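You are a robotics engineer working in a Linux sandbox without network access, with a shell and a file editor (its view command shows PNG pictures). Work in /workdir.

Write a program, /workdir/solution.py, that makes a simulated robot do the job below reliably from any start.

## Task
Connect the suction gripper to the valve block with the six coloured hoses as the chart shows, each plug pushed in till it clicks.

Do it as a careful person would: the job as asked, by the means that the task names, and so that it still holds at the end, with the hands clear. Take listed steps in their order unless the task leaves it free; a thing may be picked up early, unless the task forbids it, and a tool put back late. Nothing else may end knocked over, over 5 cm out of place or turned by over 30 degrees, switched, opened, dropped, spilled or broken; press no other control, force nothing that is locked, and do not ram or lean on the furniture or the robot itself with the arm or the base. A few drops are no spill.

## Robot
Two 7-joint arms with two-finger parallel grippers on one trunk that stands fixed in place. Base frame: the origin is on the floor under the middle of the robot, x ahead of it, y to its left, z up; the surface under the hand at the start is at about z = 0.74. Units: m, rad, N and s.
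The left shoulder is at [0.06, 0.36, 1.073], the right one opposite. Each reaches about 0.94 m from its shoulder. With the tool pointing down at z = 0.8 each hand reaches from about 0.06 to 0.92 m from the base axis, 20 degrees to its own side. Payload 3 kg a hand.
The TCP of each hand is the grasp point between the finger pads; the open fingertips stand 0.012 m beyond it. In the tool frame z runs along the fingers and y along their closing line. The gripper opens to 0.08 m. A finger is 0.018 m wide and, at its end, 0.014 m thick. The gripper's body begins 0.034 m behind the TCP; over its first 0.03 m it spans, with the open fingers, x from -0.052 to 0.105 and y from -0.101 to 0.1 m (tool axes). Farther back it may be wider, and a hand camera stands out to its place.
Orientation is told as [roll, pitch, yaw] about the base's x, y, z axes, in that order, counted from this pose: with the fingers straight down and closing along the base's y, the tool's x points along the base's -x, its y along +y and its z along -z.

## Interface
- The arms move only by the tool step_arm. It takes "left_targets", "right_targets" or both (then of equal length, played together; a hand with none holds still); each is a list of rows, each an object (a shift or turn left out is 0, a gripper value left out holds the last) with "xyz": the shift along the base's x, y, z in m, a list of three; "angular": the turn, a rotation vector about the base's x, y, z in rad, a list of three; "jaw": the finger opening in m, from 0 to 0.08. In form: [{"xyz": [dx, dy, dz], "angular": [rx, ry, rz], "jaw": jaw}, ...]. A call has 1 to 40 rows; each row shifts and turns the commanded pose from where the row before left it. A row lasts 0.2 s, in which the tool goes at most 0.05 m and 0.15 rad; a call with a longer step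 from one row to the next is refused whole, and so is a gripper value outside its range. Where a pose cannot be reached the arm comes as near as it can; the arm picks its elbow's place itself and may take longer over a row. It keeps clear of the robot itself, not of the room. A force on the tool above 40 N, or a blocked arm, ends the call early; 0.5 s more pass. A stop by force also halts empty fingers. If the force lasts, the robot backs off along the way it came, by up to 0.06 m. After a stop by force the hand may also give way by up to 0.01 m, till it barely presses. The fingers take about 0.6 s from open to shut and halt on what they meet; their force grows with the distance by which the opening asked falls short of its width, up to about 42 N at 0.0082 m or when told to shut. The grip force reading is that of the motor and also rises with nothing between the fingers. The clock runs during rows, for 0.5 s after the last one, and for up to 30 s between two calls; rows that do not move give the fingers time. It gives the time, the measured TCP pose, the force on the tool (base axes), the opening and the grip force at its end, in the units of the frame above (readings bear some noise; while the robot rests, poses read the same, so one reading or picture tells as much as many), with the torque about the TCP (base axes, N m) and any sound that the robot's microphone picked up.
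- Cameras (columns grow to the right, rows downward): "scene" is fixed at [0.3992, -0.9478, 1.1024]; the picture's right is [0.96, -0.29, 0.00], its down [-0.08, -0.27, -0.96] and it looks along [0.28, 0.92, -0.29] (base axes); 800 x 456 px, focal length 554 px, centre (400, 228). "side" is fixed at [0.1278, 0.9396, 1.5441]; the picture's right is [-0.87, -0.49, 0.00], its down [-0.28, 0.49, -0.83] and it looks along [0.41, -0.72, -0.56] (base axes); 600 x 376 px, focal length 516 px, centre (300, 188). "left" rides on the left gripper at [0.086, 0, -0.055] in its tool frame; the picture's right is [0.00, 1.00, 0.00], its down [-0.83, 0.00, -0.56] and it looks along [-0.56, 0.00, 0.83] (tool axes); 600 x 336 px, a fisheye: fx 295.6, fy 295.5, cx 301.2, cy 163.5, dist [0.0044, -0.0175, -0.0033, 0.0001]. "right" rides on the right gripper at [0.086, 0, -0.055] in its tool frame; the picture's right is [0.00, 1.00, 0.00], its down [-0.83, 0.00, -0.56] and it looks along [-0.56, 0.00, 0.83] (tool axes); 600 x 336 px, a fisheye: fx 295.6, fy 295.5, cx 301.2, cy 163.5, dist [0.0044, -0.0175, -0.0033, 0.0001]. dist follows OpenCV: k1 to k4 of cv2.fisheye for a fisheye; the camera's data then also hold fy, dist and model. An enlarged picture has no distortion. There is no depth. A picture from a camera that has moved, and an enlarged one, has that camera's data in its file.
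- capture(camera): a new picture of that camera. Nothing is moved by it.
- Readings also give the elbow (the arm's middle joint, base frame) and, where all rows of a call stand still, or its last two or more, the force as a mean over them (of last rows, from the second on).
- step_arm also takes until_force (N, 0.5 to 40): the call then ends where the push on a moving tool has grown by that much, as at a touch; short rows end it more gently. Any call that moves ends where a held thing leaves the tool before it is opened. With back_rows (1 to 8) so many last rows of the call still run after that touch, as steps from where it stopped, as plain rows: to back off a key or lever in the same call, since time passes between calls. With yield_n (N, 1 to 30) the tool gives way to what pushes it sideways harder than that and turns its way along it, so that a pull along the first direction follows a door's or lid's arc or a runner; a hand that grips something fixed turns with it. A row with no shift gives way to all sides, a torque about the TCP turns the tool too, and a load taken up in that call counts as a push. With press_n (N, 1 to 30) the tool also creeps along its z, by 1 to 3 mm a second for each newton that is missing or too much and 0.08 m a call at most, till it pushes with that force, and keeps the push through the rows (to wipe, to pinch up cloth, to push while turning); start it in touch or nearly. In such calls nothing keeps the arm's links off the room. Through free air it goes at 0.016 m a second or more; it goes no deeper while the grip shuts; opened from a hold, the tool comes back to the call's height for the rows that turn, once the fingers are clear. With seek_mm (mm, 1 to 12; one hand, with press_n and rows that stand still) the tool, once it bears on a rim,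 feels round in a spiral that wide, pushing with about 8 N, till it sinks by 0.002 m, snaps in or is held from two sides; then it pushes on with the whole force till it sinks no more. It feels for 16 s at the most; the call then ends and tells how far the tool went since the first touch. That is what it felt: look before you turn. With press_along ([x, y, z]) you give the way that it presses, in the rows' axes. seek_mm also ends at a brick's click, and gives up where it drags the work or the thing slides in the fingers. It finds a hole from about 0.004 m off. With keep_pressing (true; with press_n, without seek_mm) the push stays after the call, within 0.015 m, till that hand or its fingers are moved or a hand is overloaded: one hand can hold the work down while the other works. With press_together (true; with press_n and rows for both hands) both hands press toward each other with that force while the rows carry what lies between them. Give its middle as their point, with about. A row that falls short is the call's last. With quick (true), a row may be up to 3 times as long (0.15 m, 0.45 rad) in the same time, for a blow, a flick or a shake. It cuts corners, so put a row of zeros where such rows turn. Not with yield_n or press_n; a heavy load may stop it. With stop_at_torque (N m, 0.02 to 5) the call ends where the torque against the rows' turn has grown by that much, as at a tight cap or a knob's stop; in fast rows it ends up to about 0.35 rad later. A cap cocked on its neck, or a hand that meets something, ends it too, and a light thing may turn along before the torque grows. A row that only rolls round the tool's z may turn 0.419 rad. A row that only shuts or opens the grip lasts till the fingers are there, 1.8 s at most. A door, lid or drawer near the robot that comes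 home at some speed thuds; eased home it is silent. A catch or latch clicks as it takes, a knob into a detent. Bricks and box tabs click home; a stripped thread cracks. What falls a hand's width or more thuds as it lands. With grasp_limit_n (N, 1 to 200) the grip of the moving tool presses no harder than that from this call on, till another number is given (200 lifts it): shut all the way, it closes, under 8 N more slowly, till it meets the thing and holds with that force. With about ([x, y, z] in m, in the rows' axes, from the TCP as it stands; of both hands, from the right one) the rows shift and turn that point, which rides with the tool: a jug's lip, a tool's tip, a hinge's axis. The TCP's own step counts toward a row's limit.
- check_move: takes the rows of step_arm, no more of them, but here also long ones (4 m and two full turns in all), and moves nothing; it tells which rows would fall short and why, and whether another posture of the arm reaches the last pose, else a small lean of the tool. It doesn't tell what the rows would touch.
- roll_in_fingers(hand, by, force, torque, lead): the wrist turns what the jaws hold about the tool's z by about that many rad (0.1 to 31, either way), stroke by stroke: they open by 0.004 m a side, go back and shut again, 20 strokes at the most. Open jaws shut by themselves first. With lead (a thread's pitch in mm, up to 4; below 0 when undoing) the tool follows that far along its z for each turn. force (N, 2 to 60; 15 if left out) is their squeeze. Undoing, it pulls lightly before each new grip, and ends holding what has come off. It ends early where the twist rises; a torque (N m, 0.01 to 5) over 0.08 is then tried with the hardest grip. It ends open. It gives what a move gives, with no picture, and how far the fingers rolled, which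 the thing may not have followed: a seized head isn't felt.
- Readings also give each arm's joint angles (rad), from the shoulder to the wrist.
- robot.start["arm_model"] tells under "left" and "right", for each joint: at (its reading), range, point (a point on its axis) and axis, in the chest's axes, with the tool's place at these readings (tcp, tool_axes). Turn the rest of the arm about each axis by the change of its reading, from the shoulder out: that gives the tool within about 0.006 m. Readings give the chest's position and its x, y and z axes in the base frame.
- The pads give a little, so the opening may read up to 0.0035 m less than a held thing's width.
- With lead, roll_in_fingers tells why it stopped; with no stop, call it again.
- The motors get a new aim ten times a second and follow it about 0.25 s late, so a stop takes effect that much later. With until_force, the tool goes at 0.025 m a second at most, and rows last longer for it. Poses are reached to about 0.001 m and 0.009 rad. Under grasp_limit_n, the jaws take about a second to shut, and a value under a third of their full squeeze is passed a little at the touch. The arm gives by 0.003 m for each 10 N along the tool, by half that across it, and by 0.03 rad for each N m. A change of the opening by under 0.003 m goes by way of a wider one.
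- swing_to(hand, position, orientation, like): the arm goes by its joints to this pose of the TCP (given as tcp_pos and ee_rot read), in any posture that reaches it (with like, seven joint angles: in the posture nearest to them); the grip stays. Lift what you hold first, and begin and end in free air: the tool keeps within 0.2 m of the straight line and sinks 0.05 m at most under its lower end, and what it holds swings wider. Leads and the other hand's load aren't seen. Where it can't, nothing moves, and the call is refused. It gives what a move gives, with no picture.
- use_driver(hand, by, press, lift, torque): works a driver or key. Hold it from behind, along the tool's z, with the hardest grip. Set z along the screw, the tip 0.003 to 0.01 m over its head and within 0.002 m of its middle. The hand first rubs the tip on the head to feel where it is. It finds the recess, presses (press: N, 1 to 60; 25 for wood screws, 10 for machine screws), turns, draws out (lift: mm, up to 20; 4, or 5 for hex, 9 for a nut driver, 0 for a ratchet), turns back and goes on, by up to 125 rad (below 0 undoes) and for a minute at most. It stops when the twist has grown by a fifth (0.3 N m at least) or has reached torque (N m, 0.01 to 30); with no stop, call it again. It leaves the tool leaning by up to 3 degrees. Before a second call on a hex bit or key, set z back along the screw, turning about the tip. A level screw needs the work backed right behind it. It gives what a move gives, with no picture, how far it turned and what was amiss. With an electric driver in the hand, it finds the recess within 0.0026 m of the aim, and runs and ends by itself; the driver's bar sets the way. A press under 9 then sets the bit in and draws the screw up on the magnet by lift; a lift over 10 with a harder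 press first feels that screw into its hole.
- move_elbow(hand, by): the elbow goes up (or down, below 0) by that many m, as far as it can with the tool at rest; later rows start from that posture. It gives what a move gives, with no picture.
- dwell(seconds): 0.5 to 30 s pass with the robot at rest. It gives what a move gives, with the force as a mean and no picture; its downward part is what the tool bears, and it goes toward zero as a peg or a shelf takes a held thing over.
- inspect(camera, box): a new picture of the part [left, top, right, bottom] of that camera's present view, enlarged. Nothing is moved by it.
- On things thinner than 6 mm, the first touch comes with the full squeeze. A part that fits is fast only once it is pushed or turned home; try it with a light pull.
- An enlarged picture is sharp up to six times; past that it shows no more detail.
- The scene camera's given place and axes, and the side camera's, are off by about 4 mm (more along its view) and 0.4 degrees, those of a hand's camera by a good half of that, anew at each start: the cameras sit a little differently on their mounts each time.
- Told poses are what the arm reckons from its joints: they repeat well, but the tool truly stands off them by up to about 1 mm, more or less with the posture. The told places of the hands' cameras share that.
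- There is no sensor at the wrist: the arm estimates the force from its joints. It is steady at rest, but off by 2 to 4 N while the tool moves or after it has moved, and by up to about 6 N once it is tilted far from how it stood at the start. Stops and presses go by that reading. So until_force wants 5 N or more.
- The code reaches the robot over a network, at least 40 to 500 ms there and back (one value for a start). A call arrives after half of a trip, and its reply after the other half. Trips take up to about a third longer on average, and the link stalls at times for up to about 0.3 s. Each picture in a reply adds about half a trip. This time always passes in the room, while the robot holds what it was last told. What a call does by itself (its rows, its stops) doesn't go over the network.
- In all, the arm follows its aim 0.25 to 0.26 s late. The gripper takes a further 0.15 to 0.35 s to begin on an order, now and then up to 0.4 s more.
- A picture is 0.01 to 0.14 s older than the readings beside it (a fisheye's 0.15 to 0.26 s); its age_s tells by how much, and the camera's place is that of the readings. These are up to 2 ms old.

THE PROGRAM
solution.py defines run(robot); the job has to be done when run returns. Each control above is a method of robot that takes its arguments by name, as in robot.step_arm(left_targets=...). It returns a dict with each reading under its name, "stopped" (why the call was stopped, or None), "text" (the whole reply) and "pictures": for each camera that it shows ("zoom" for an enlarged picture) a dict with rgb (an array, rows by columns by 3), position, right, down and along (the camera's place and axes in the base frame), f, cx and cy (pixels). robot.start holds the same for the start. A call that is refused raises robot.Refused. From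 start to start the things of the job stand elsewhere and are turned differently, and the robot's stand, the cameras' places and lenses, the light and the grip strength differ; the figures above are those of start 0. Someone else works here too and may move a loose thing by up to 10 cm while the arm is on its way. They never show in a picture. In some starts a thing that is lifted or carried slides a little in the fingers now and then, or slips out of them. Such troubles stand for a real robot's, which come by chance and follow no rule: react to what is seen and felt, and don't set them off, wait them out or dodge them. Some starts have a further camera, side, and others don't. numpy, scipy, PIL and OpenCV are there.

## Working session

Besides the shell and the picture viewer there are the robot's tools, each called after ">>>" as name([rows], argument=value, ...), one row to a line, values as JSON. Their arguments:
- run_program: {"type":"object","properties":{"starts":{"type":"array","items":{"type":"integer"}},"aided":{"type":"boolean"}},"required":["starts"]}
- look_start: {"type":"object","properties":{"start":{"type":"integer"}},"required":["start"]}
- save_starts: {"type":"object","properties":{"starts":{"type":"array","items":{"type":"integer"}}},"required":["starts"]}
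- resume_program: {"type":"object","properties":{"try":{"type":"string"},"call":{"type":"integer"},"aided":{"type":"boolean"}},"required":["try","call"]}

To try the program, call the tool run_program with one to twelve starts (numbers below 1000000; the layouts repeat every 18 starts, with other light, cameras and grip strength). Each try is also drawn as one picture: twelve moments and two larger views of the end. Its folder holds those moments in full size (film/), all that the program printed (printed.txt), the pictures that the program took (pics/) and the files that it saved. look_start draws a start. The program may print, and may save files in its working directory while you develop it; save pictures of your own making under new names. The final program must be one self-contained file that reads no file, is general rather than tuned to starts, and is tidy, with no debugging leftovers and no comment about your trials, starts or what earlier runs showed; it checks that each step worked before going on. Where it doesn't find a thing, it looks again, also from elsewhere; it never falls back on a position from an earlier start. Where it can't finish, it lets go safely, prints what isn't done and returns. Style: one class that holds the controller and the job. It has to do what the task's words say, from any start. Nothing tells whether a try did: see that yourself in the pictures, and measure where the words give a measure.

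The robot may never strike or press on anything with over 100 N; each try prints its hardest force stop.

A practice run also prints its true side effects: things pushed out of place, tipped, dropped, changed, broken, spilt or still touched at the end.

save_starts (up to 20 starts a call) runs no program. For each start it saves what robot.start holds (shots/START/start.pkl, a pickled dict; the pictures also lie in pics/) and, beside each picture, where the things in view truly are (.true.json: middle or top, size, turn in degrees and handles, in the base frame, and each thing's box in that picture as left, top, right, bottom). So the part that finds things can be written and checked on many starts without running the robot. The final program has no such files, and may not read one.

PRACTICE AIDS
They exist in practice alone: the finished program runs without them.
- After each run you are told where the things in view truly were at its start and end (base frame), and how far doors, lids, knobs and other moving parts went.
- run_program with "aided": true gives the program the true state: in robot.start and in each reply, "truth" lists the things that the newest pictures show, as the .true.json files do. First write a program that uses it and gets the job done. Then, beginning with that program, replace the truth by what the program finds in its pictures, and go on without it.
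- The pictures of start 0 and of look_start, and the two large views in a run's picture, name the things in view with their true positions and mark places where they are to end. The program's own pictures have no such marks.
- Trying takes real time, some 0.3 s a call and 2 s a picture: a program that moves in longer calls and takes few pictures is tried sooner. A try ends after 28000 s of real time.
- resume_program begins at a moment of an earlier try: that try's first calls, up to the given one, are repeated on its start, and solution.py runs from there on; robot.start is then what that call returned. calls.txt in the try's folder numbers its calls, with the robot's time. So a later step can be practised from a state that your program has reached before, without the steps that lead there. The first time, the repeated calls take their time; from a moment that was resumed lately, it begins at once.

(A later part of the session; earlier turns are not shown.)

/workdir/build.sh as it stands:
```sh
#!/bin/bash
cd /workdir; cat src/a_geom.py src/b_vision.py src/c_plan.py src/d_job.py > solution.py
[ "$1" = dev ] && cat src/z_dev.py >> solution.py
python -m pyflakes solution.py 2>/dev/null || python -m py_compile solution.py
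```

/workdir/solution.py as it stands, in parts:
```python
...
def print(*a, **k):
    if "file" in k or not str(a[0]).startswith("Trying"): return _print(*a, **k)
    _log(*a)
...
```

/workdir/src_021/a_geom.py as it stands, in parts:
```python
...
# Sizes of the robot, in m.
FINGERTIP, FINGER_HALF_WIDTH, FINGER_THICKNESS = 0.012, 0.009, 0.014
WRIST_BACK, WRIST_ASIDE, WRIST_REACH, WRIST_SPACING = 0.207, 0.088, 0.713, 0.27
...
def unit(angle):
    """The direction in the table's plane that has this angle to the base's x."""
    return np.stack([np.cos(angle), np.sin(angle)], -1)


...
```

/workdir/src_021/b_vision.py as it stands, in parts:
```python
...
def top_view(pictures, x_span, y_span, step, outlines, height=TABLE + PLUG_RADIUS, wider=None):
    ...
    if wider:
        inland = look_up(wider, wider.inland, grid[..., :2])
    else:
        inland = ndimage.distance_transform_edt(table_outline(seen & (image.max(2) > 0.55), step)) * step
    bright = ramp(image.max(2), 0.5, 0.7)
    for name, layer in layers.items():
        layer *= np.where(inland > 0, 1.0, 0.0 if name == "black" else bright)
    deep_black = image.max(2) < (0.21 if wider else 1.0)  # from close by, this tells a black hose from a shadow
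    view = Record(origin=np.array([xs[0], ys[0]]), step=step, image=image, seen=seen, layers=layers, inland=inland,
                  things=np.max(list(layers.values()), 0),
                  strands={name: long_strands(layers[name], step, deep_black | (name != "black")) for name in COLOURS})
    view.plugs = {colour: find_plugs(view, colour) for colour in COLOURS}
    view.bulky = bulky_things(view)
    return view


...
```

View /workdir/v/a.png

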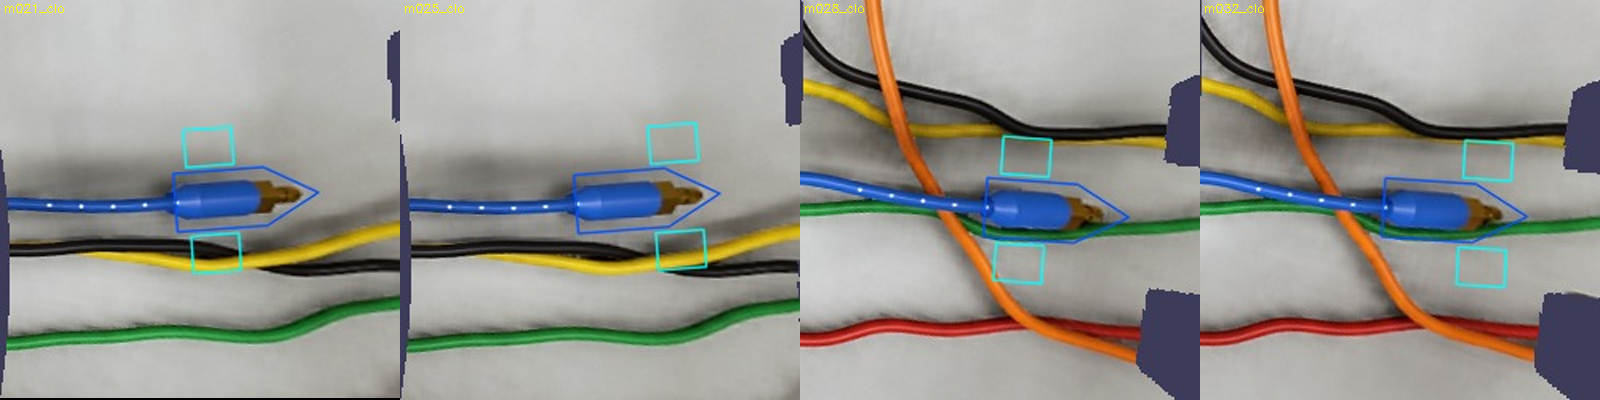

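>>> run_program(starts=[407,408,409,410,411,412,413,415,416,419,420,423])

```text
start 407: the program ran to its end; ended at 606 s after 286 calls; force stops 0; side effects: none; picture: runs/039_start407/film.png
truly, at the start (base frame, m): blue hose middle [0.638, -0.1, 0.743]; blue hose plug middle [0.652, 0.21, 0.747], turned -174.0 degrees; blue hose plug middle [0.632, -0.411, 0.747], turned -177.0 degrees; red hose middle [0.59, 0.077, 0.743]; red hose plug middle [0.617, 0.387, 0.747], turned 175.0 degrees; red hose plug middle [0.566, -0.233, 0.747], turned -180.0 degrees; yellow hose middle [0.746, 0.076, 0.744]; yellow hose plug middle [0.797, 0.383, 0.747], turned 167.0 degrees; yellow hose plug middle [0.695, -0.231, 0.747], turned 172.0 degrees; green hose middle [0.636, -0.086, 0.744]; green hose plug middle [0.614, 0.224, 0.747], turned 178.0 degrees; green hose plug middle [0.694, -0.391, 0.747], turned -166.0 degrees; black hose middle [0.729, -0.095, 0.743]; black hose plug middle [0.71, 0.216, 0.747], turned -176.0 degrees; black hose plug middle [0.748, -0.406, 0.747], turned -176.0 degrees; orange hose middle [0.577, 0.029, 0.744]
truly, at the end (base frame, m): blue hose middle [0.663, 0.005, 0.757]; blue hose plug middle [0.764, 0.249, 0.776], turned 91.0 degrees; blue hose plug middle [0.764, -0.236, 0.775], turned -91.0 degrees; red hose middle [0.627, 0.026, 0.757]; red hose plug middle [0.764, 0.211, 0.776], turned 91.0 degrees; red hose plug middle [0.764, -0.16, 0.776], turned -90.0 degrees; yellow hose middle [0.667, -0.067, 0.756]; yellow hose plug middle [0.764, 0.173, 0.776], turned 91.0 degrees; yellow hose plug middle [0.764, -0.312, 0.776], turned -91.0 degrees; green hose middle [0.639, -0.01, 0.755]; green hose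 plug middle [0.764, 0.136, 0.776], turned 90.0 degrees; green hose plug middle [0.764, -0.198, 0.776], turned -90.0 degrees; black hose middle [0.652, -0.127, 0.752]; black hose plug middle [0.764, 0.097, 0.776], turned 91.0 degrees; black hose plug middle [0.763, -0.35, 0.776], turned -91.0 degrees; orange hose middle [0.621, -0.109, 0.755]
All six hoses are connected.
clock 606.2 wall 1262

start 408: the program ran to its end; ended at 635 s after 266 calls; force stops 0; side effects: none; picture: runs/039_start408/film.png
truly, at the start (base frame, m): blue hose middle [0.76, 0.017, 0.743]; blue hose plug middle [0.743, 0.328, 0.747], turned -173.0 degrees; blue hose plug middle [0.758, -0.294, 0.747], turned 179.0 degrees; red hose middle [0.601, -0.037, 0.744]; red hose plug middle [0.66, 0.269, 0.747], turned 172.0 degrees; red hose plug middle [0.543, -0.343, 0.747], turned 170.0 degrees; yellow hose middle [0.701, 0.003, 0.743]; yellow hose plug middle [0.716, 0.314, 0.747], turned 177.0 degrees; yellow hose plug middle [0.686, -0.308, 0.747], turned 177.0 degrees; green hose middle [0.631, -0.126, 0.743]; green hose plug middle [0.587, 0.182, 0.747], turned -169.0 degrees; green hose plug middle [0.648, -0.436, 0.747], turned -177.0 degrees; black hose middle [0.738, -0.062, 0.743]; black hose plug middle [0.729, 0.249, 0.747], turned -178.0 degrees; black hose plug middle [0.746, -0.373, 0.747], turned -178.0 degrees; orange hose middle [0.661, 0.034, 0.744]
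truly, at the end (base frame, m): blue hose middle [0.669, 0.005, 0.754]; blue hose plug middle [0.764, 0.249, 0.776], turned 92.0 degrees; blue hose plug middle [0.764, -0.236, 0.776], turned -91.0 degrees; red hose middle [0.63, 0.027, 0.756]; red hose plug middle [0.764, 0.212, 0.775], turned 90.0 degrees; red hose plug middle [0.764, -0.16, 0.776], turned -90.0 degrees; yellow hose middle [0.669, -0.064, 0.755]; yellow hose plug middle [0.764, 0.173, 0.775], turned 90.0 degrees; yellow hose plug middle [0.764, -0.312, 0.776], turned -91.0 degrees; green hose middle [0.621, -0.031, 0.757]; green hose plug middle [0.764, 0.136, 0.775], turned 90.0 degrees; green hose plug middle [0.764, -0.198, 0.776], turned -90.0 degrees; black hose middle [0.651, -0.127, 0.756]; black hose plug middle [0.764, 0.097, 0.776], turned 90.0 degrees; black hose plug middle [0.764, -0.35, 0.776], turned -92.0 degrees; orange hose middle [0.624, -0.097, 0.756]
All six hoses are connected.
clock 634.5 wall 1241

start 409: the program ran to its end; ended at 463 s after 216 calls; force stops 0; side effects: none; picture: runs/039_start409/film.png
truly, at the start (base frame, m): blue hose middle [0.668, -0.103, 0.743]; blue hose plug middle [0.666, 0.208, 0.747], turned -180.0 degrees; blue hose plug middle [0.67, -0.415, 0.747], turned -180.0 degrees; red hose middle [0.556, -0.005, 0.743]; red hose plug middle [0.561, 0.306, 0.747], turned 179.0 degrees; red hose plug middle [0.551, -0.317, 0.747], turned 179.0 degrees; yellow hose middle [0.692, -0.023, 0.743]; yellow hose plug middle [0.698, 0.289, 0.747], turned 179.0 degrees; yellow hose plug middle [0.686, -0.334, 0.747], turned 179.0 degrees; green hose middle [0.577, -0.125, 0.743]; green hose plug middle [0.598, 0.185, 0.747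], turned 176.0 degrees; green hose plug middle [0.556, -0.436, 0.747], turned 176.0 degrees; black hose middle [0.714, -0.105, 0.743]; black hose plug middle [0.723, 0.206, 0.747], turned 178.0 degrees; black hose plug middle [0.705, -0.416, 0.747], turned 178.0 degrees; orange hose middle [0.537, 0.057, 0.743]
truly, at the end (base frame, m): blue hose middle [0.67, 0.009, 0.754]; blue hose plug middle [0.764, 0.249, 0.776], turned 91.0 degrees; blue hose plug middle [0.764, -0.236, 0.776], turned -90.0 degrees; red hose middle [0.628, 0.026, 0.757]; red hose plug middle [0.764, 0.212, 0.775], turned 90.0 degrees; red hose plug middle [0.764, -0.16, 0.775], turned -91.0 degrees; yellow hose middle [0.668, -0.069, 0.755]; yellow hose plug middle [0.764, 0.173, 0.776], turned 91.0 degrees; yellow hose plug middle [0.764, -0.312, 0.776], turned -91.0 degrees; green hose middle [0.621, -0.031, 0.754]; green hose plug middle [0.764, 0.136, 0.776], turned 90.0 degrees; green hose plug middle [0.764, -0.198, 0.776], turned -91.0 degrees; black hose middle [0.651, -0.125, 0.754]; black hose plug middle [0.764, 0.097, 0.776], turned 91.0 degrees; black hose plug middle [0.763, -0.35, 0.775], turned -91.0 degrees; orange hose middle [0.621, -0.107, 0.756]
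All six hoses are connected.
clock 462.8 wall 960

start 410: the program ran to its end; ended at 580 s after 221 calls; force stops 0; side effects: none; picture: runs/039_start410/film.png
truly, at the start (base frame, m): blue hose middle [0.669, -0.119, 0.743]; blue hose plug middle [0.67, 0.192, 0.747], turned 179.0 degrees; blue hose plug middle [0.669, -0.431, 0.747], turned 180.0 degrees; red hose middle [0.566, 0.02, 0.743]; red hose plug middle [0.599, 0.325, 0.747], turned 163.0 degrees; red hose plug middle [0.617, -0.282, 0.747], turned -164.0 degrees; yellow hose middle [0.699, 0.003, 0.743]; yellow hose plug middle [0.691, 0.315, 0.747], turned -178.0 degrees; yellow hose plug middle [0.708, -0.308, 0.747], turned -178.0 degrees; green hose middle [0.598, -0.08, 0.745]; green hose plug middle [0.646, 0.227, 0.747], turned 176.0 degrees; green hose plug middle [0.542, -0.386, 0.747], turned 173.0 degrees; black hose middle [0.743, 0.009, 0.743]; black hose plug middle [0.725, 0.32, 0.747], turned -177.0 degrees; black hose plug middle [0.761, -0.302, 0.747], turned -177.0 degrees; orange hose middle [0.646, -0.001, 0.743]
truly, at the end (base frame, m): blue hose middle [0.672, -0.003, 0.759]; blue hose plug middle [0.764, 0.25, 0.776], turned 91.0 degrees; blue hose plug middle [0.764, -0.236, 0.775], turned -91.0 degrees; red hose middle [0.627, 0.025, 0.757]; red hose plug middle [0.764, 0.212, 0.776], turned 90.0 degrees; red hose plug middle [0.764, -0.16, 0.775], turned -90.0 degrees; yellow hose middle [0.668, -0.065, 0.755]; yellow hose plug middle [0.764, 0.174, 0.776], turned 91.0 degrees; yellow hose plug middle [0.764, -0.311, 0.776], turned -92.0 degrees; green hose middle [0.623, -0.028, 0.756]; green hose plug middle [0.764, 0.136, 0.776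], turned 91.0 degrees; green hose plug middle [0.764, -0.198, 0.776], turned -90.0 degrees; black hose middle [0.658, -0.113, 0.755]; black hose plug middle [0.764, 0.098, 0.776], turned 91.0 degrees; black hose plug middle [0.764, -0.35, 0.776], turned -91.0 degrees; orange hose middle [0.642, -0.082, 0.754]
All six hoses are connected.
clock 579.3 wall 1075

start 411: the program ran to its end; ended at 428 s after 210 calls; force stops 0; side effects: none; picture: runs/039_start411/film.png
truly, at the start (base frame, m): blue hose middle [0.633, -0.102, 0.743]; blue hose plug middle [0.631, 0.209, 0.747], turned -178.0 degrees; blue hose plug middle [0.629, -0.414, 0.747], turned -179.0 degrees; red hose middle [0.551, -0.083, 0.743]; red hose plug middle [0.551, 0.229, 0.747], turned -180.0 degrees; red hose plug middle [0.552, -0.394, 0.747], turned -180.0 degrees; yellow hose middle [0.702, 0.014, 0.743]; yellow hose plug middle [0.716, 0.322, 0.747], turned 166.0 degrees; yellow hose plug middle [0.699, -0.296, 0.747], turned 178.0 degrees; green hose middle [0.58, -0.008, 0.743]; green hose plug middle [0.566, 0.303, 0.747], turned -177.0 degrees; green hose plug middle [0.595, -0.32, 0.747], turned -177.0 degrees; black hose middle [0.694, -0.095, 0.744]; black hose plug middle [0.736, 0.212, 0.747], turned 167.0 degrees; black hose plug middle [0.682, -0.406, 0.747], turned 178.0 degrees; orange hose middle [0.656, -0.036, 0.743]
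truly, at the end (base frame, m): blue hose middle [0.666, 0.003, 0.757]; blue hose plug middle [0.764, 0.25, 0.776], turned 91.0 degrees; blue hose plug middle [0.764, -0.236, 0.776], turned -91.0 degrees; red hose middle [0.628, 0.026, 0.757]; red hose plug middle [0.764, 0.212, 0.776], turned 90.0 degrees; red hose plug middle [0.764, -0.16, 0.775], turned -90.0 degrees; yellow hose middle [0.668, -0.068, 0.753]; yellow hose plug middle [0.764, 0.174, 0.776], turned 91.0 degrees; yellow hose plug middle [0.764, -0.312, 0.776], turned -91.0 degrees; green hose middle [0.621, -0.031, 0.755]; green hose plug middle [0.764, 0.136, 0.776], turned 90.0 degrees; green hose plug middle [0.764, -0.198, 0.776], turned -90.0 degrees; black hose middle [0.651, -0.124, 0.754]; black hose plug middle [0.764, 0.098, 0.776], turned 91.0 degrees; black hose plug middle [0.764, -0.35, 0.776], turned -90.0 degrees; orange hose middle [0.641, -0.077, 0.756]
All six hoses are connected.
clock 428.3 wall 884

start 412: the program ran to its end; ended at 483 s after 218 calls; force stops 0; side effects: none; picture: runs/039_start412/film.png
truly, at the start (base frame, m): blue hose middle [0.752, 0.029, 0.743]; blue hose plug middle [0.736, 0.34, 0.747], turned -177.0 degrees; blue hose plug middle [0.768, -0.282, 0.747], turned -177.0 degrees; red hose middle [0.555, 0.089, 0.743]; red hose plug middle [0.561, 0.4, 0.747], turned 179.0 degrees; red hose plug middle [0.549, -0.223, 0.747], turned 179.0 degrees; yellow hose middle [0.7, 0.026, 0.743]; yellow hose plug middle [0.697, 0.338, 0.747], turned -179.0 degrees; yellow hose plug middle [0.703, -0.285, 0.747], turned -179.0 degrees; green hose middle [0.566, -0.056, 0.743]; green hose plug middle [0.575, 0.255, 0.747],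 turned 178.0 degrees; green hose plug middle [0.557, -0.368, 0.747], turned 178.0 degrees; black hose middle [0.733, -0.063, 0.743]; black hose plug middle [0.709, 0.247, 0.747], turned -176.0 degrees; black hose plug middle [0.757, -0.374, 0.747], turned -176.0 degrees; orange hose middle [0.632, -0.069, 0.743]
truly, at the end (base frame, m): blue hose middle [0.671, 0.006, 0.754]; blue hose plug middle [0.764, 0.249, 0.776], turned 91.0 degrees; blue hose plug middle [0.764, -0.236, 0.776], turned -91.0 degrees; red hose middle [0.628, 0.027, 0.757]; red hose plug middle [0.764, 0.212, 0.776], turned 90.0 degrees; red hose plug middle [0.764, -0.16, 0.776], turned -90.0 degrees; yellow hose middle [0.67, -0.069, 0.755]; yellow hose plug middle [0.764, 0.173, 0.776], turned 91.0 degrees; yellow hose plug middle [0.764, -0.312, 0.776], turned -91.0 degrees; green hose middle [0.621, -0.031, 0.755]; green hose plug middle [0.764, 0.136, 0.775], turned 90.0 degrees; green hose plug middle [0.764, -0.198, 0.775], turned -90.0 degrees; black hose middle [0.649, -0.127, 0.757]; black hose plug middle [0.764, 0.097, 0.775], turned -86.0 degrees; black hose plug middle [0.764, -0.35, 0.776], turned 89.0 degrees; orange hose middle [0.621, -0.107, 0.754]
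All six hoses are connected.
clock 482.7 wall 909

start 413: the program ran to its end; ended at 636 s after 274 calls; force stops 0; side effects: none; picture: runs/039_start413/film.png
truly, at the start (base frame, m): blue hose middle [0.726, -0.157, 0.746]; blue hose plug middle [0.539, 0.045, 0.747], turned -104.0 degrees; blue hose plug middle [0.772, -0.45, 0.747], turned -178.0 degrees; red hose middle [0.61, 0.049, 0.744]; red hose plug middle [0.67, 0.353, 0.747], turned 176.0 degrees; red hose plug middle [0.559, -0.256, 0.747], turned 179.0 degrees; yellow hose middle [0.718, 0.087, 0.745]; yellow hose plug middle [0.76, 0.396, 0.747], turned -5.0 degrees; yellow hose plug middle [0.669, -0.22, 0.747], turned -8.0 degrees; green hose middle [0.59, -0.061, 0.743]; green hose plug middle [0.575, 0.246, 0.747], turned 175.0 degrees; green hose plug middle [0.578, -0.364, 0.747], turned 158.0 degrees; black hose middle [0.726, -0.014, 0.743]; black hose plug middle [0.72, 0.296, 0.747], turned 176.0 degrees; black hose plug middle [0.74, -0.323, 0.747], turned 175.0 degrees; orange hose middle [0.627, -0.009, 0.745]
truly, at the end (base frame, m): blue hose middle [0.669, 0.003, 0.755]; blue hose plug middle [0.764, 0.25, 0.776], turned 92.0 degrees; blue hose plug middle [0.764, -0.236, 0.776], turned -90.0 degrees; red hose middle [0.629, 0.029, 0.756]; red hose plug middle [0.764, 0.212, 0.776], turned 90.0 degrees; red hose plug middle [0.764, -0.16, 0.776], turned -90.0 degrees; yellow hose middle [0.667, -0.069, 0.757]; yellow hose plug middle [0.764, 0.173, 0.776], turned -88.0 degrees; yellow hose plug middle [0.764, -0.312, 0.776], turned 89.0 degrees; green hose middle [0.62, -0.03, 0.757]; green hose plug middle [0.764, 0.136, 0.776], turned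 90.0 degrees; green hose plug middle [0.764, -0.198, 0.775], turned -91.0 degrees; black hose middle [0.662, -0.116, 0.756]; black hose plug middle [0.764, 0.098, 0.776], turned 90.0 degrees; black hose plug middle [0.764, -0.35, 0.775], turned -91.0 degrees; orange hose middle [0.622, -0.103, 0.755]
All six hoses are connected.
clock 635.9 wall 1283

start 415: the program ran to its end; ended at 546 s after 252 calls; force stops 0; side effects: none; picture: runs/039_start415/film.png
truly, at the start (base frame, m): blue hose middle [0.691, -0.191, 0.744]; blue hose plug middle [0.759, 0.11, 0.747], turned 163.0 degrees; blue hose plug middle [0.677, -0.5, 0.747], turned -179.0 degrees; red hose middle [0.551, -0.177, 0.743]; red hose plug middle [0.539, 0.134, 0.747], turned -178.0 degrees; red hose plug middle [0.563, -0.489, 0.747], turned -178.0 degrees; yellow hose middle [0.738, -0.074, 0.743]; yellow hose plug middle [0.695, 0.23, 0.747], turned -179.0 degrees; yellow hose plug middle [0.744, -0.376, 0.747], turned 165.0 degrees; green hose middle [0.606, -0.209, 0.743]; green hose plug middle [0.591, 0.102, 0.747], turned -177.0 degrees; green hose plug middle [0.621, -0.52, 0.747], turned -177.0 degrees; black hose middle [0.715, -0.224, 0.744]; black hose plug middle [0.763, 0.078, 0.747], turned 158.0 degrees; black hose plug middle [0.71, -0.534, 0.747], turned 178.0 degrees; orange hose middle [0.645, -0.034, 0.743]
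truly, at the end (base frame, m): blue hose middle [0.668, -0.098, 0.758]; blue hose plug middle [0.764, 0.149, 0.776], turned 92.0 degrees; blue hose plug middle [0.763, -0.335, 0.776], turned -92.0 degrees; red hose middle [0.628, -0.074, 0.758]; red hose plug middle [0.764, 0.112, 0.776], turned 90.0 degrees; red hose plug middle [0.764, -0.26, 0.776], turned -90.0 degrees; yellow hose middle [0.668, -0.165, 0.757]; yellow hose plug middle [0.764, 0.074, 0.776], turned 91.0 degrees; yellow hose plug middle [0.764, -0.412, 0.776], turned -91.0 degrees; green hose middle [0.621, -0.131, 0.755]; green hose plug middle [0.764, 0.036, 0.776], turned 90.0 degrees; green hose plug middle [0.764, -0.298, 0.775], turned -90.0 degrees; black hose middle [0.654, -0.226, 0.756]; black hose plug middle [0.764, -0.002, 0.776], turned 91.0 degrees; black hose plug middle [0.764, -0.45, 0.776], turned -91.0 degrees; orange hose middle [0.641, -0.188, 0.754]
All six hoses are connected.
clock 546.0 wall 1130

start 416: the program ran to its end; ended at 630 s after 282 calls; force stops 0; side effects: none; picture: runs/039_start416/film.png
truly, at the start (base frame, m): blue hose middle [0.667, -0.11, 0.745]; blue hose plug middle [0.657, 0.202, 0.747], turned -176.0 degrees; blue hose plug middle [0.669, -0.421, 0.747], turned 180.0 degrees; red hose middle [0.567, 0.019, 0.743]; red hose plug middle [0.574, 0.331, 0.747], turned 175.0 degrees; red hose plug middle [0.563, -0.293, 0.747], turned 179.0 degrees; yellow hose middle [0.723, 0.08, 0.743]; yellow hose plug middle [0.741, 0.39, 0.747], turned 176.0 degrees; yellow hose plug middle [0.69, -0.23, 0.747], turned 176.0 degrees; green hose middle [0.601, -0.056, 0.746]; green hose plug middle [0.675, 0.243, 0.749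], turned 158.0 degrees; green hose plug middle [0.582, -0.365, 0.747], turned -180.0 degrees; black hose middle [0.752, -0.117, 0.744]; black hose plug middle [0.682, 0.182, 0.747], turned -156.0 degrees; black hose plug middle [0.763, -0.426, 0.747], turned -177.0 degrees; orange hose middle [0.702, 0.081, 0.746]
truly, at the end (base frame, m): blue hose middle [0.667, 0.006, 0.761]; blue hose plug middle [0.764, 0.249, 0.776], turned 91.0 degrees; blue hose plug middle [0.764, -0.236, 0.776], turned -90.0 degrees; red hose middle [0.627, 0.026, 0.757]; red hose plug middle [0.764, 0.212, 0.776], turned 90.0 degrees; red hose plug middle [0.764, -0.16, 0.775], turned -90.0 degrees; yellow hose middle [0.668, -0.069, 0.755]; yellow hose plug middle [0.764, 0.173, 0.776], turned 91.0 degrees; yellow hose plug middle [0.764, -0.312, 0.776], turned -90.0 degrees; green hose middle [0.621, -0.032, 0.756]; green hose plug middle [0.764, 0.135, 0.776], turned -89.0 degrees; green hose plug middle [0.764, -0.198, 0.776], turned 89.0 degrees; black hose middle [0.65, -0.126, 0.755]; black hose plug middle [0.764, 0.097, 0.776], turned 91.0 degrees; black hose plug middle [0.764, -0.35, 0.776], turned -90.0 degrees; orange hose middle [0.628, -0.101, 0.753]
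All six hoses are connected.
clock 630.2 wall 1338

start 419: the program ran to its end; ended at 690 s after 263 calls; force stops 0; side effects: none; picture: runs/039_start419/film.png
truly, at the start (base frame, m): blue hose middle [0.657, -0.072, 0.744]; blue hose plug middle [0.594, 0.23, 0.747], turned -160.0 degrees; blue hose plug middle [0.658, -0.381, 0.747], turned 179.0 degrees; red hose middle [0.556, -0.057, 0.743]; red hose plug middle [0.557, 0.255, 0.747], turned 180.0 degrees; red hose plug middle [0.555, -0.368, 0.747], turned 180.0 degrees; yellow hose middle [0.69, 0.098, 0.743]; yellow hose plug middle [0.655, 0.407, 0.747], turned -176.0 degrees; yellow hose plug middle [0.701, -0.211, 0.747], turned -177.0 degrees; green hose middle [0.604, -0.119, 0.743]; green hose plug middle [0.591, 0.192, 0.747], turned -175.0 degrees; green hose plug middle [0.614, -0.431, 0.747], turned -178.0 degrees; black hose middle [0.719, -0.051, 0.743]; black hose plug middle [0.729, 0.26, 0.747], turned 178.0 degrees; black hose plug middle [0.709, -0.363, 0.747], turned 178.0 degrees; orange hose middle [0.664, 0.062, 0.744]
truly, at the end (base frame, m): blue hose middle [0.667, 0.008, 0.757]; blue hose plug middle [0.764, 0.25, 0.776], turned 91.0 degrees; blue hose plug middle [0.764, -0.236, 0.776], turned -91.0 degrees; red hose middle [0.628, 0.026, 0.756]; red hose plug middle [0.764, 0.212, 0.775], turned 90.0 degrees; red hose plug middle [0.764, -0.16, 0.775], turned -90.0 degrees; yellow hose middle [0.668, -0.063, 0.756]; yellow hose plug middle [0.764, 0.174, 0.776], turned 90.0 degrees; yellow hose plug middle [0.764, -0.311, 0.776], turned -92.0 degrees; green hose middle [0.621, -0.031, 0.756]; green hose plug middle [0.764, 0.136,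 0.776], turned 90.0 degrees; green hose plug middle [0.764, -0.198, 0.776], turned -90.0 degrees; black hose middle [0.661, -0.132, 0.753]; black hose plug middle [0.764, 0.098, 0.776], turned 90.0 degrees; black hose plug middle [0.764, -0.35, 0.776], turned -90.0 degrees; orange hose middle [0.623, -0.105, 0.754]
All six hoses are connected.
clock 689.4 wall 1374

start 420: the program ran to its end; ended at 570 s after 228 calls; force stops 0; side effects: none; picture: runs/039_start420/film.png
truly, at the start (base frame, m): blue hose middle [0.67, -0.082, 0.743]; blue hose plug middle [0.662, 0.229, 0.747], turned -178.0 degrees; blue hose plug middle [0.679, -0.394, 0.747], turned -178.0 degrees; red hose middle [0.573, 0.052, 0.743]; red hose plug middle [0.593, 0.363, 0.747], turned 177.0 degrees; red hose plug middle [0.55, -0.259, 0.747], turned 176.0 degrees; yellow hose middle [0.742, 0.033, 0.744]; yellow hose plug middle [0.778, 0.342, 0.747], turned -7.0 degrees; yellow hose plug middle [0.702, -0.276, 0.747], turned -7.0 degrees; green hose middle [0.605, -0.151, 0.744]; green hose plug middle [0.556, 0.156, 0.747], turned -163.0 degrees; green hose plug middle [0.636, -0.461, 0.747], turned -175.0 degrees; black hose middle [0.733, 0.007, 0.744]; black hose plug middle [0.728, 0.315, 0.747], turned 171.0 degrees; black hose plug middle [0.723, -0.299, 0.747], turned 165.0 degrees; orange hose middle [0.614, -0.067, 0.744]
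truly, at the end (base frame, m): blue hose middle [0.67, 0.01, 0.753]; blue hose plug middle [0.764, 0.25, 0.776], turned 90.0 degrees; blue hose plug middle [0.764, -0.236, 0.775], turned -91.0 degrees; red hose middle [0.628, 0.027, 0.756]; red hose plug middle [0.764, 0.212, 0.775], turned 90.0 degrees; red hose plug middle [0.764, -0.16, 0.776], turned -90.0 degrees; yellow hose middle [0.667, -0.071, 0.755]; yellow hose plug middle [0.764, 0.174, 0.776], turned -89.0 degrees; yellow hose plug middle [0.763, -0.312, 0.776], turned 89.0 degrees; green hose middle [0.621, -0.031, 0.756]; green hose plug middle [0.764, 0.136, 0.775], turned 90.0 degrees; green hose plug middle [0.764, -0.198, 0.775], turned -90.0 degrees; black hose middle [0.651, -0.125, 0.755]; black hose plug middle [0.763, 0.098, 0.776], turned 91.0 degrees; black hose plug middle [0.764, -0.35, 0.776], turned -91.0 degrees; orange hose middle [0.621, -0.107, 0.755]
All six hoses are connected.
clock 570.1 wall 1019

start 423: the program ran to its end; ended at 477 s after 227 calls; force stops 0; side effects: none; picture: runs/039_start423/film.png
truly, at the start (base frame, m): blue hose middle [0.646, -0.125, 0.743]; blue hose plug middle [0.646, 0.187, 0.747], turned -180.0 degrees; blue hose plug middle [0.646, -0.436, 0.747], turned -180.0 degrees; red hose middle [0.544, -0.065, 0.743]; red hose plug middle [0.547, 0.246, 0.747], turned 179.0 degrees; red hose plug middle [0.54, -0.377, 0.747], turned 179.0 degrees; yellow hose middle [0.683, 0.095, 0.743]; yellow hose plug middle [0.673, 0.406, 0.747], turned -178.0 degrees; yellow hose plug middle [0.692, -0.216, 0.747], turned -178.0 degrees; green hose middle [0.586, -0.123, 0.743]; green hose plug middle [0.585, 0.189, 0.747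], turned -180.0 degrees; green hose plug middle [0.587, -0.434, 0.747], turned -180.0 degrees; black hose middle [0.864, -0.112, 0.743]; black hose plug middle [0.881, 0.199, 0.747], turned 177.0 degrees; black hose plug middle [0.847, -0.423, 0.747], turned 177.0 degrees; orange hose middle [0.632, -0.03, 0.743]
truly, at the end (base frame, m): blue hose middle [0.664, 0.003, 0.755]; blue hose plug middle [0.764, 0.249, 0.776], turned 91.0 degrees; blue hose plug middle [0.764, -0.236, 0.775], turned -91.0 degrees; red hose middle [0.628, 0.025, 0.756]; red hose plug middle [0.764, 0.212, 0.776], turned 90.0 degrees; red hose plug middle [0.764, -0.16, 0.776], turned -90.0 degrees; yellow hose middle [0.667, -0.069, 0.754]; yellow hose plug middle [0.764, 0.173, 0.776], turned 92.0 degrees; yellow hose plug middle [0.763, -0.312, 0.776], turned -91.0 degrees; green hose middle [0.622, -0.033, 0.754]; green hose plug middle [0.764, 0.136, 0.776], turned 90.0 degrees; green hose plug middle [0.764, -0.198, 0.776], turned -90.0 degrees; black hose middle [0.652, -0.129, 0.753]; black hose plug middle [0.764, 0.097, 0.776], turned 91.0 degrees; black hose plug middle [0.763, -0.35, 0.776], turned -90.0 degrees; orange hose middle [0.646, -0.085, 0.755]
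All six hoses are connected.
clock 477.4 wall 999
```

```bash
cd /workdir && for d in runs/039_*; do echo "$d: trying=$(grep -c 'Trying' $d/log.txt) flat=$(grep -c "'grasp_limit_n': 3" $d/log.txt) missed=$(grep -c MISSED $d/log.txt) pull=$(grep -c pull_out $d/log.txt) pop=$(grep -c 'pop' $d/log.txt) thud=$(grep -c thud $d/log.txt) | $(grep plugs_shown $d/log.txt | tail -2 | grep -o "'orange': [0-9.]*" | tr '\n' ' ')"; grep Trying $d/log.txt; done
./build.sh; wc -l solution.py; awk 'length>120' solution.py | wc -l; grep -nE "open\(|pickle|imwrite|import os|truth|TODO|debug|_log|start [0-9]|trial|earlier run" solution.py; grep -n "print(" solution.py; grep -n "^class \|^import\|^from" solution.py
python - <<'EOF'
import ast,re
s=open('/workdir/solution.py').read(); t=ast.parse(s)
names=[n.name for n in ast.walk(t) if isinstance(n,(ast.FunctionDef,ast.ClassDef))]
names+=[x.id for n in t.body if isinstance(n,ast.Assign) for tg in n.targets for x in ast.walk(tg) if isinstance(x,ast.Name)]
print('unused:',[n for n in set(names) if len(re.findall(r'\b'+n+r'\b',s))<2])
EOF
cp solution.py final_021.py
```

```text
runs/039_start407: trying=0 flat=0 missed=2 pull=0 pop=0 thud=0 | 'orange': 0.98 'orange': 1.0 
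runs/039_start408: trying=0 flat=0 missed=1 pull=0 pop=0 thud=0 | 'orange': 1.0 'orange': 1.0 
runs/039_start409: trying=0 flat=0 missed=0 pull=0 pop=0 thud=0 | 'orange': 1.0 'orange': 1.0 
runs/039_start410: trying=0 flat=0 missed=0 pull=0 pop=0 thud=0 | 'orange': 1.0 'orange': 1.0 
runs/039_start411: trying=0 flat=0 missed=0 pull=0 pop=0 thud=0 | 'orange': 1.0 'orange': 1.0 
runs/039_start412: trying=0 flat=0 missed=0 pull=0 pop=0 thud=0 | 'orange': 0.99 'orange': 1.0 
runs/039_start413: trying=0 flat=0 missed=1 pull=0 pop=0 thud=0 | 'orange': 1.0 'orange': 1.0 
runs/039_start415: trying=0 flat=0 missed=0 pull=0 pop=0 thud=0 | 'orange': 1.0 'orange': 1.0 
runs/039_start416: trying=0 flat=0 missed=0 pull=0 pop=0 thud=0 | 'orange': 1.0 'orange': 1.0 
runs/039_start419: trying=0 flat=0 missed=1 pull=0 pop=0 thud=0 | 'orange': 1.0 'orange': 1.0 
runs/039_start420: trying=0 flat=1 missed=0 pull=0 pop=0 thud=0 | 'orange': 1.0 'orange': 1.0 
runs/039_start423: trying=0 flat=0 missed=0 pull=0 pop=0 thud=0 | 'orange': 1.0 'orange': 1.0 
1545 solution.py
0
566:    trials = np.array([(*(shift * unit(heading)), heading) for heading in np.radians(np.arange(-180, 180, 10))
570:        guesses = trials + [*(view.origin + peak * view.step), 0]
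1451:                print(f"Trying again: {setback}.")
1532:                print(f"Trying again: {setback}.")
1541:        print("Not connected: " + ", ".join(left) + "." if left else "All six hoses are connected.")
11:import contextlib
12:import functools
13:import itertools
14:from types import SimpleNamespace as Record
16:import cv2
17:import numpy as np
18:from scipy import ndimage
19:from scipy.optimize import linear_sum_assignment, minimize
20:from scipy.spatial import cKDTree
21:from scipy.spatial.transform import Rotation
982:class Setback(Exception):
986:class HoseJob:
unused: ['__init__', 'FINGER_HALF_WIDTH']
```

```bash
cd /workdir && python - <<'EOF'
def sub(f, a, b):
    s=open(f).read(); assert s.count(a)==1,(f,a,s.count(a)); open(f,'w').write(s.replace(a,b))
G,V='src/a_geom.py','src/b_vision.py'
sub(G,'from scipy.spatial import cKDTree\n','')
sub(G,'FINGERTIP, FINGER_HALF_WIDTH, FINGER_THICKNESS = 0.012, 0.009, 0.014','FINGERTIP, FINGER_THICKNESS = 0.012, 0.014')
sub(V,'''    trials = np.array([(*(shift * unit(heading)), heading) for heading in np.radians(np.arange(-180, 180, 10))
                       for shift''','''    around = np.array([(*(shift * unit(heading)), heading) for heading in np.radians(np.arange(-180, 180, 10))
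                       for shift''')
sub(V,'guesses = trials + ','guesses = around + ')
EOF
./build.sh; grep -c cKDTree solution.py; python - <<'EOF'
import ast,re,builtins
s=open('/workdir/solution.py').read(); t=ast.parse(s)
cnt=lambda n:len(re.findall(r'\b'+n+r'\b',s))
imp=[(a.asname or a.name) for n in t.body if isinstance(n,(ast.Import,ast.ImportFrom)) for a in n.names]
print('unused imports',[n for n in imp if cnt(n)<2])
glob_=set(imp)|{n.name for n in t.body if isinstance(n,(ast.FunctionDef,ast.ClassDef))}|{x.id for n in t.body if isinstance(n,ast.Assign) for tg in n.targets for x in ast.walk(tg) if isinstance(x,ast.Name)}
print('unused globals',[n for n in glob_ if cnt(n)<2])
tops=[n for n in t.body if isinstance(n,ast.FunctionDef)]+[m for n in t.body if isinstance(n,ast.ClassDef) for m in n.body if isinstance(m,ast.FunctionDef)]
for f in tops:
    st={x.id for x in ast.walk(f) if isinstance(x,ast.Name) and isinstance(x.ctx,ast.Store)}|{a.arg for x in ast.walk(f) if isinstance(x,ast.arguments) for a in x.args+[v for v in (x.vararg,x.kwarg) if v]}|{x.name for x in ast.walk(f) if isinstance(x,(ast.FunctionDef,ast.ExceptHandler)) and x is not f and x.name}
    ld={x.id for x in ast.walk(f) if isinstance(x,ast.Name) and isinstance(x.ctx,ast.Load)}
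    if st-ld-{'_','self'}: print(f.name,'unused',st-ld-{'_','self'})
    if ld-st-glob_-set(dir(builtins)): print(f.name,'UNDEFINED',ld-st-glob_-set(dir(builtins)))
kw={k.arg for n in ast.walk(t) if isinstance(n,ast.Call) and getattr(n.func,'id','')=='Record' for k in n.keywords if k.arg}
print('record fields never read',[k for k in kw if not re.search(r'\.'+k+r'\b',s)])
print('methods unused',[f.name for f in tops if cnt(f.name)<2])
EOF
grep -n "#" solution.py | cut -c1-170 | grep -v "^[0-9]*:# ---\|    # ---"; rm -rf src_021; cp -r src src_021; cp solution.py final_021.py
```

```text
0
unused imports []
unused globals []
lattice UNDEFINED {'step'}
top_view unused {'layer'}
go UNDEFINED {'jaw'}
record fields never read ['image']
methods unused ['__init__']
29:# Sizes of the work, in m.
38:SEATED = 0.011  # from a port's ring to the middle of a plug that has clicked home
43:# Sizes of the robot, in m.
46:PAD_SPACING = 0.092  # between the middles of the open pads
47:PAD_MIDDLE = np.array([0.0, 0.0392, 0.0966])  # where a true hand camera sees them, in its axes
48:CAMERA_AXES = np.array([[0.0, 1.0, 0.0], [-0.83, 0.0, -0.56], [-0.56, 0.0, 0.83]])  # in the tool frame
51:GRIP_BACK = 0.009  # a plug is gripped this far behind its middle, to be pushed in
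52:NOSE = 0.014  # or this far before it, to be pulled out of a corner
53:DEEP, SHALLOW = 0.0008, 0.0045  # the fingertips' height in a plug's grip; a shallow one passes over hoses
54:READY_TILTS = (0.26, 0.38, 0.15)  # with these, the hand clears the block as it pushes a plug in
55:DRAWN_SPAN = 0.595  # on the table, from a plug that is drawn by its hose to the hand that draws it
56:# A hand's distance from the far plug, and its height, as it lays down a hose that hangs from it.
58:HOVER = 0.06  # the last look before a grip is taken from this far above it
59:STANDOFF = 0.021  # a plug is pushed in from this far before its seat
64:SEARCH_AREA = (0.62, 0.98), (-0.65, 0.65)  # the spans of x and y in which the blocks are looked for
66:# How long the robot keeps at it.
67:PATIENCE = 24  # turns at a hose in all; a turn in which no hose is found counts as five
68:MOST_STEPS = 26  # looks, grips and draws in one turn
70:# The costs of grips, by which the robot chooses among them; a plug that lies free costs 0.
71:CROSSED_COST = 4.0  # added where a connected hose would come between the fingers, and might be pulled out
279:    glare = 3.0 * ramp(value / light, 0.8, 0.95) * ramp(saturation, 0.6, 0.75)  # strong light raises the hue
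451:        if len(points) <= 8:  # only a box's corners; its edges bulge in a fisheye picture
517:    deep_black = image.max(2) < (0.21 if wider else 1.0)  # from close by, this tells a black hose from a shadow
542:# The looks of a plug: (offsets from its middle, weight of its colour there, weight of brass there).
842:            if grip.ready and end.plug.raised:  # it takes a deep grip to press the plug flat
960:        ease = max(height - 0.1, 0) + more  # a hand reaches farther when it is turned and leant toward the robot
1000:            rows={},  # by hand: the row of ports on its side
1001:            face=None,  # the x of the blocks' fronts
1002:            middle=None,  # the y between the two blocks
1003:            ports={},  # by hand and colour: the number of the port
1004:            solids=[],  # the blocks and the chart
1005:            seated={},  # by (colour, hand): the plugs that have clicked home
1006:            misses=[])  # the colours and places of grips that failed
1373:                # A plug that is pitched in the fingers finds its hole off height, and jams till it is levelled.
```

```bash
cd /workdir && sed -i 's/step=step, image=image, seen=seen/step=step, seen=seen/' src/b_vision.py && cat > build.sh <<'EOF'
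#!/bin/bash
cd /workdir; cat src/a_geom.py src/b_vision.py src/c_plan.py src/d_job.py > solution.py
[ "$1" = dev ] && sed -i 's/step=step, seen=seen/step=step, image=image, seen=seen/' solution.py && cat src/z_dev.py >> solution.py
python -m py_compile solution.py
EOF
./build.sh; grep -n "\.image\|image=image" solution.py; sed -n 515,523p solution.py; tail -5 solution.py; rm -rf src_021; cp -r src src_021; cp solution.py final_021.py; md5sum solution.py
```

```text
    for name, layer in layers.items():
        layer *= np.where(inland > 0, 1.0, 0.0 if name == "black" else bright)
    deep_black = image.max(2) < (0.21 if wider else 1.0)  # from close by, this tells a black hose from a shadow
    view = Record(origin=np.array([xs[0], ys[0]]), step=step, seen=seen, layers=layers, inland=inland,
                  things=np.max(list(layers.values()), 0),
                  strands={name: long_strands(layers[name], step, deep_black | (name != "black")) for name in COLOURS})
    view.plugs = {colour: find_plugs(view, colour) for colour in COLOURS}
    view.bulky = bulky_things(view)
    return view
        print("Not connected: " + ", ".join(left) + "." if left else "All six hoses are connected.")


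def run(robot):
    HoseJob(robot).run()
09858143009ee1409f80eba1cbe25a11  solution.py
```

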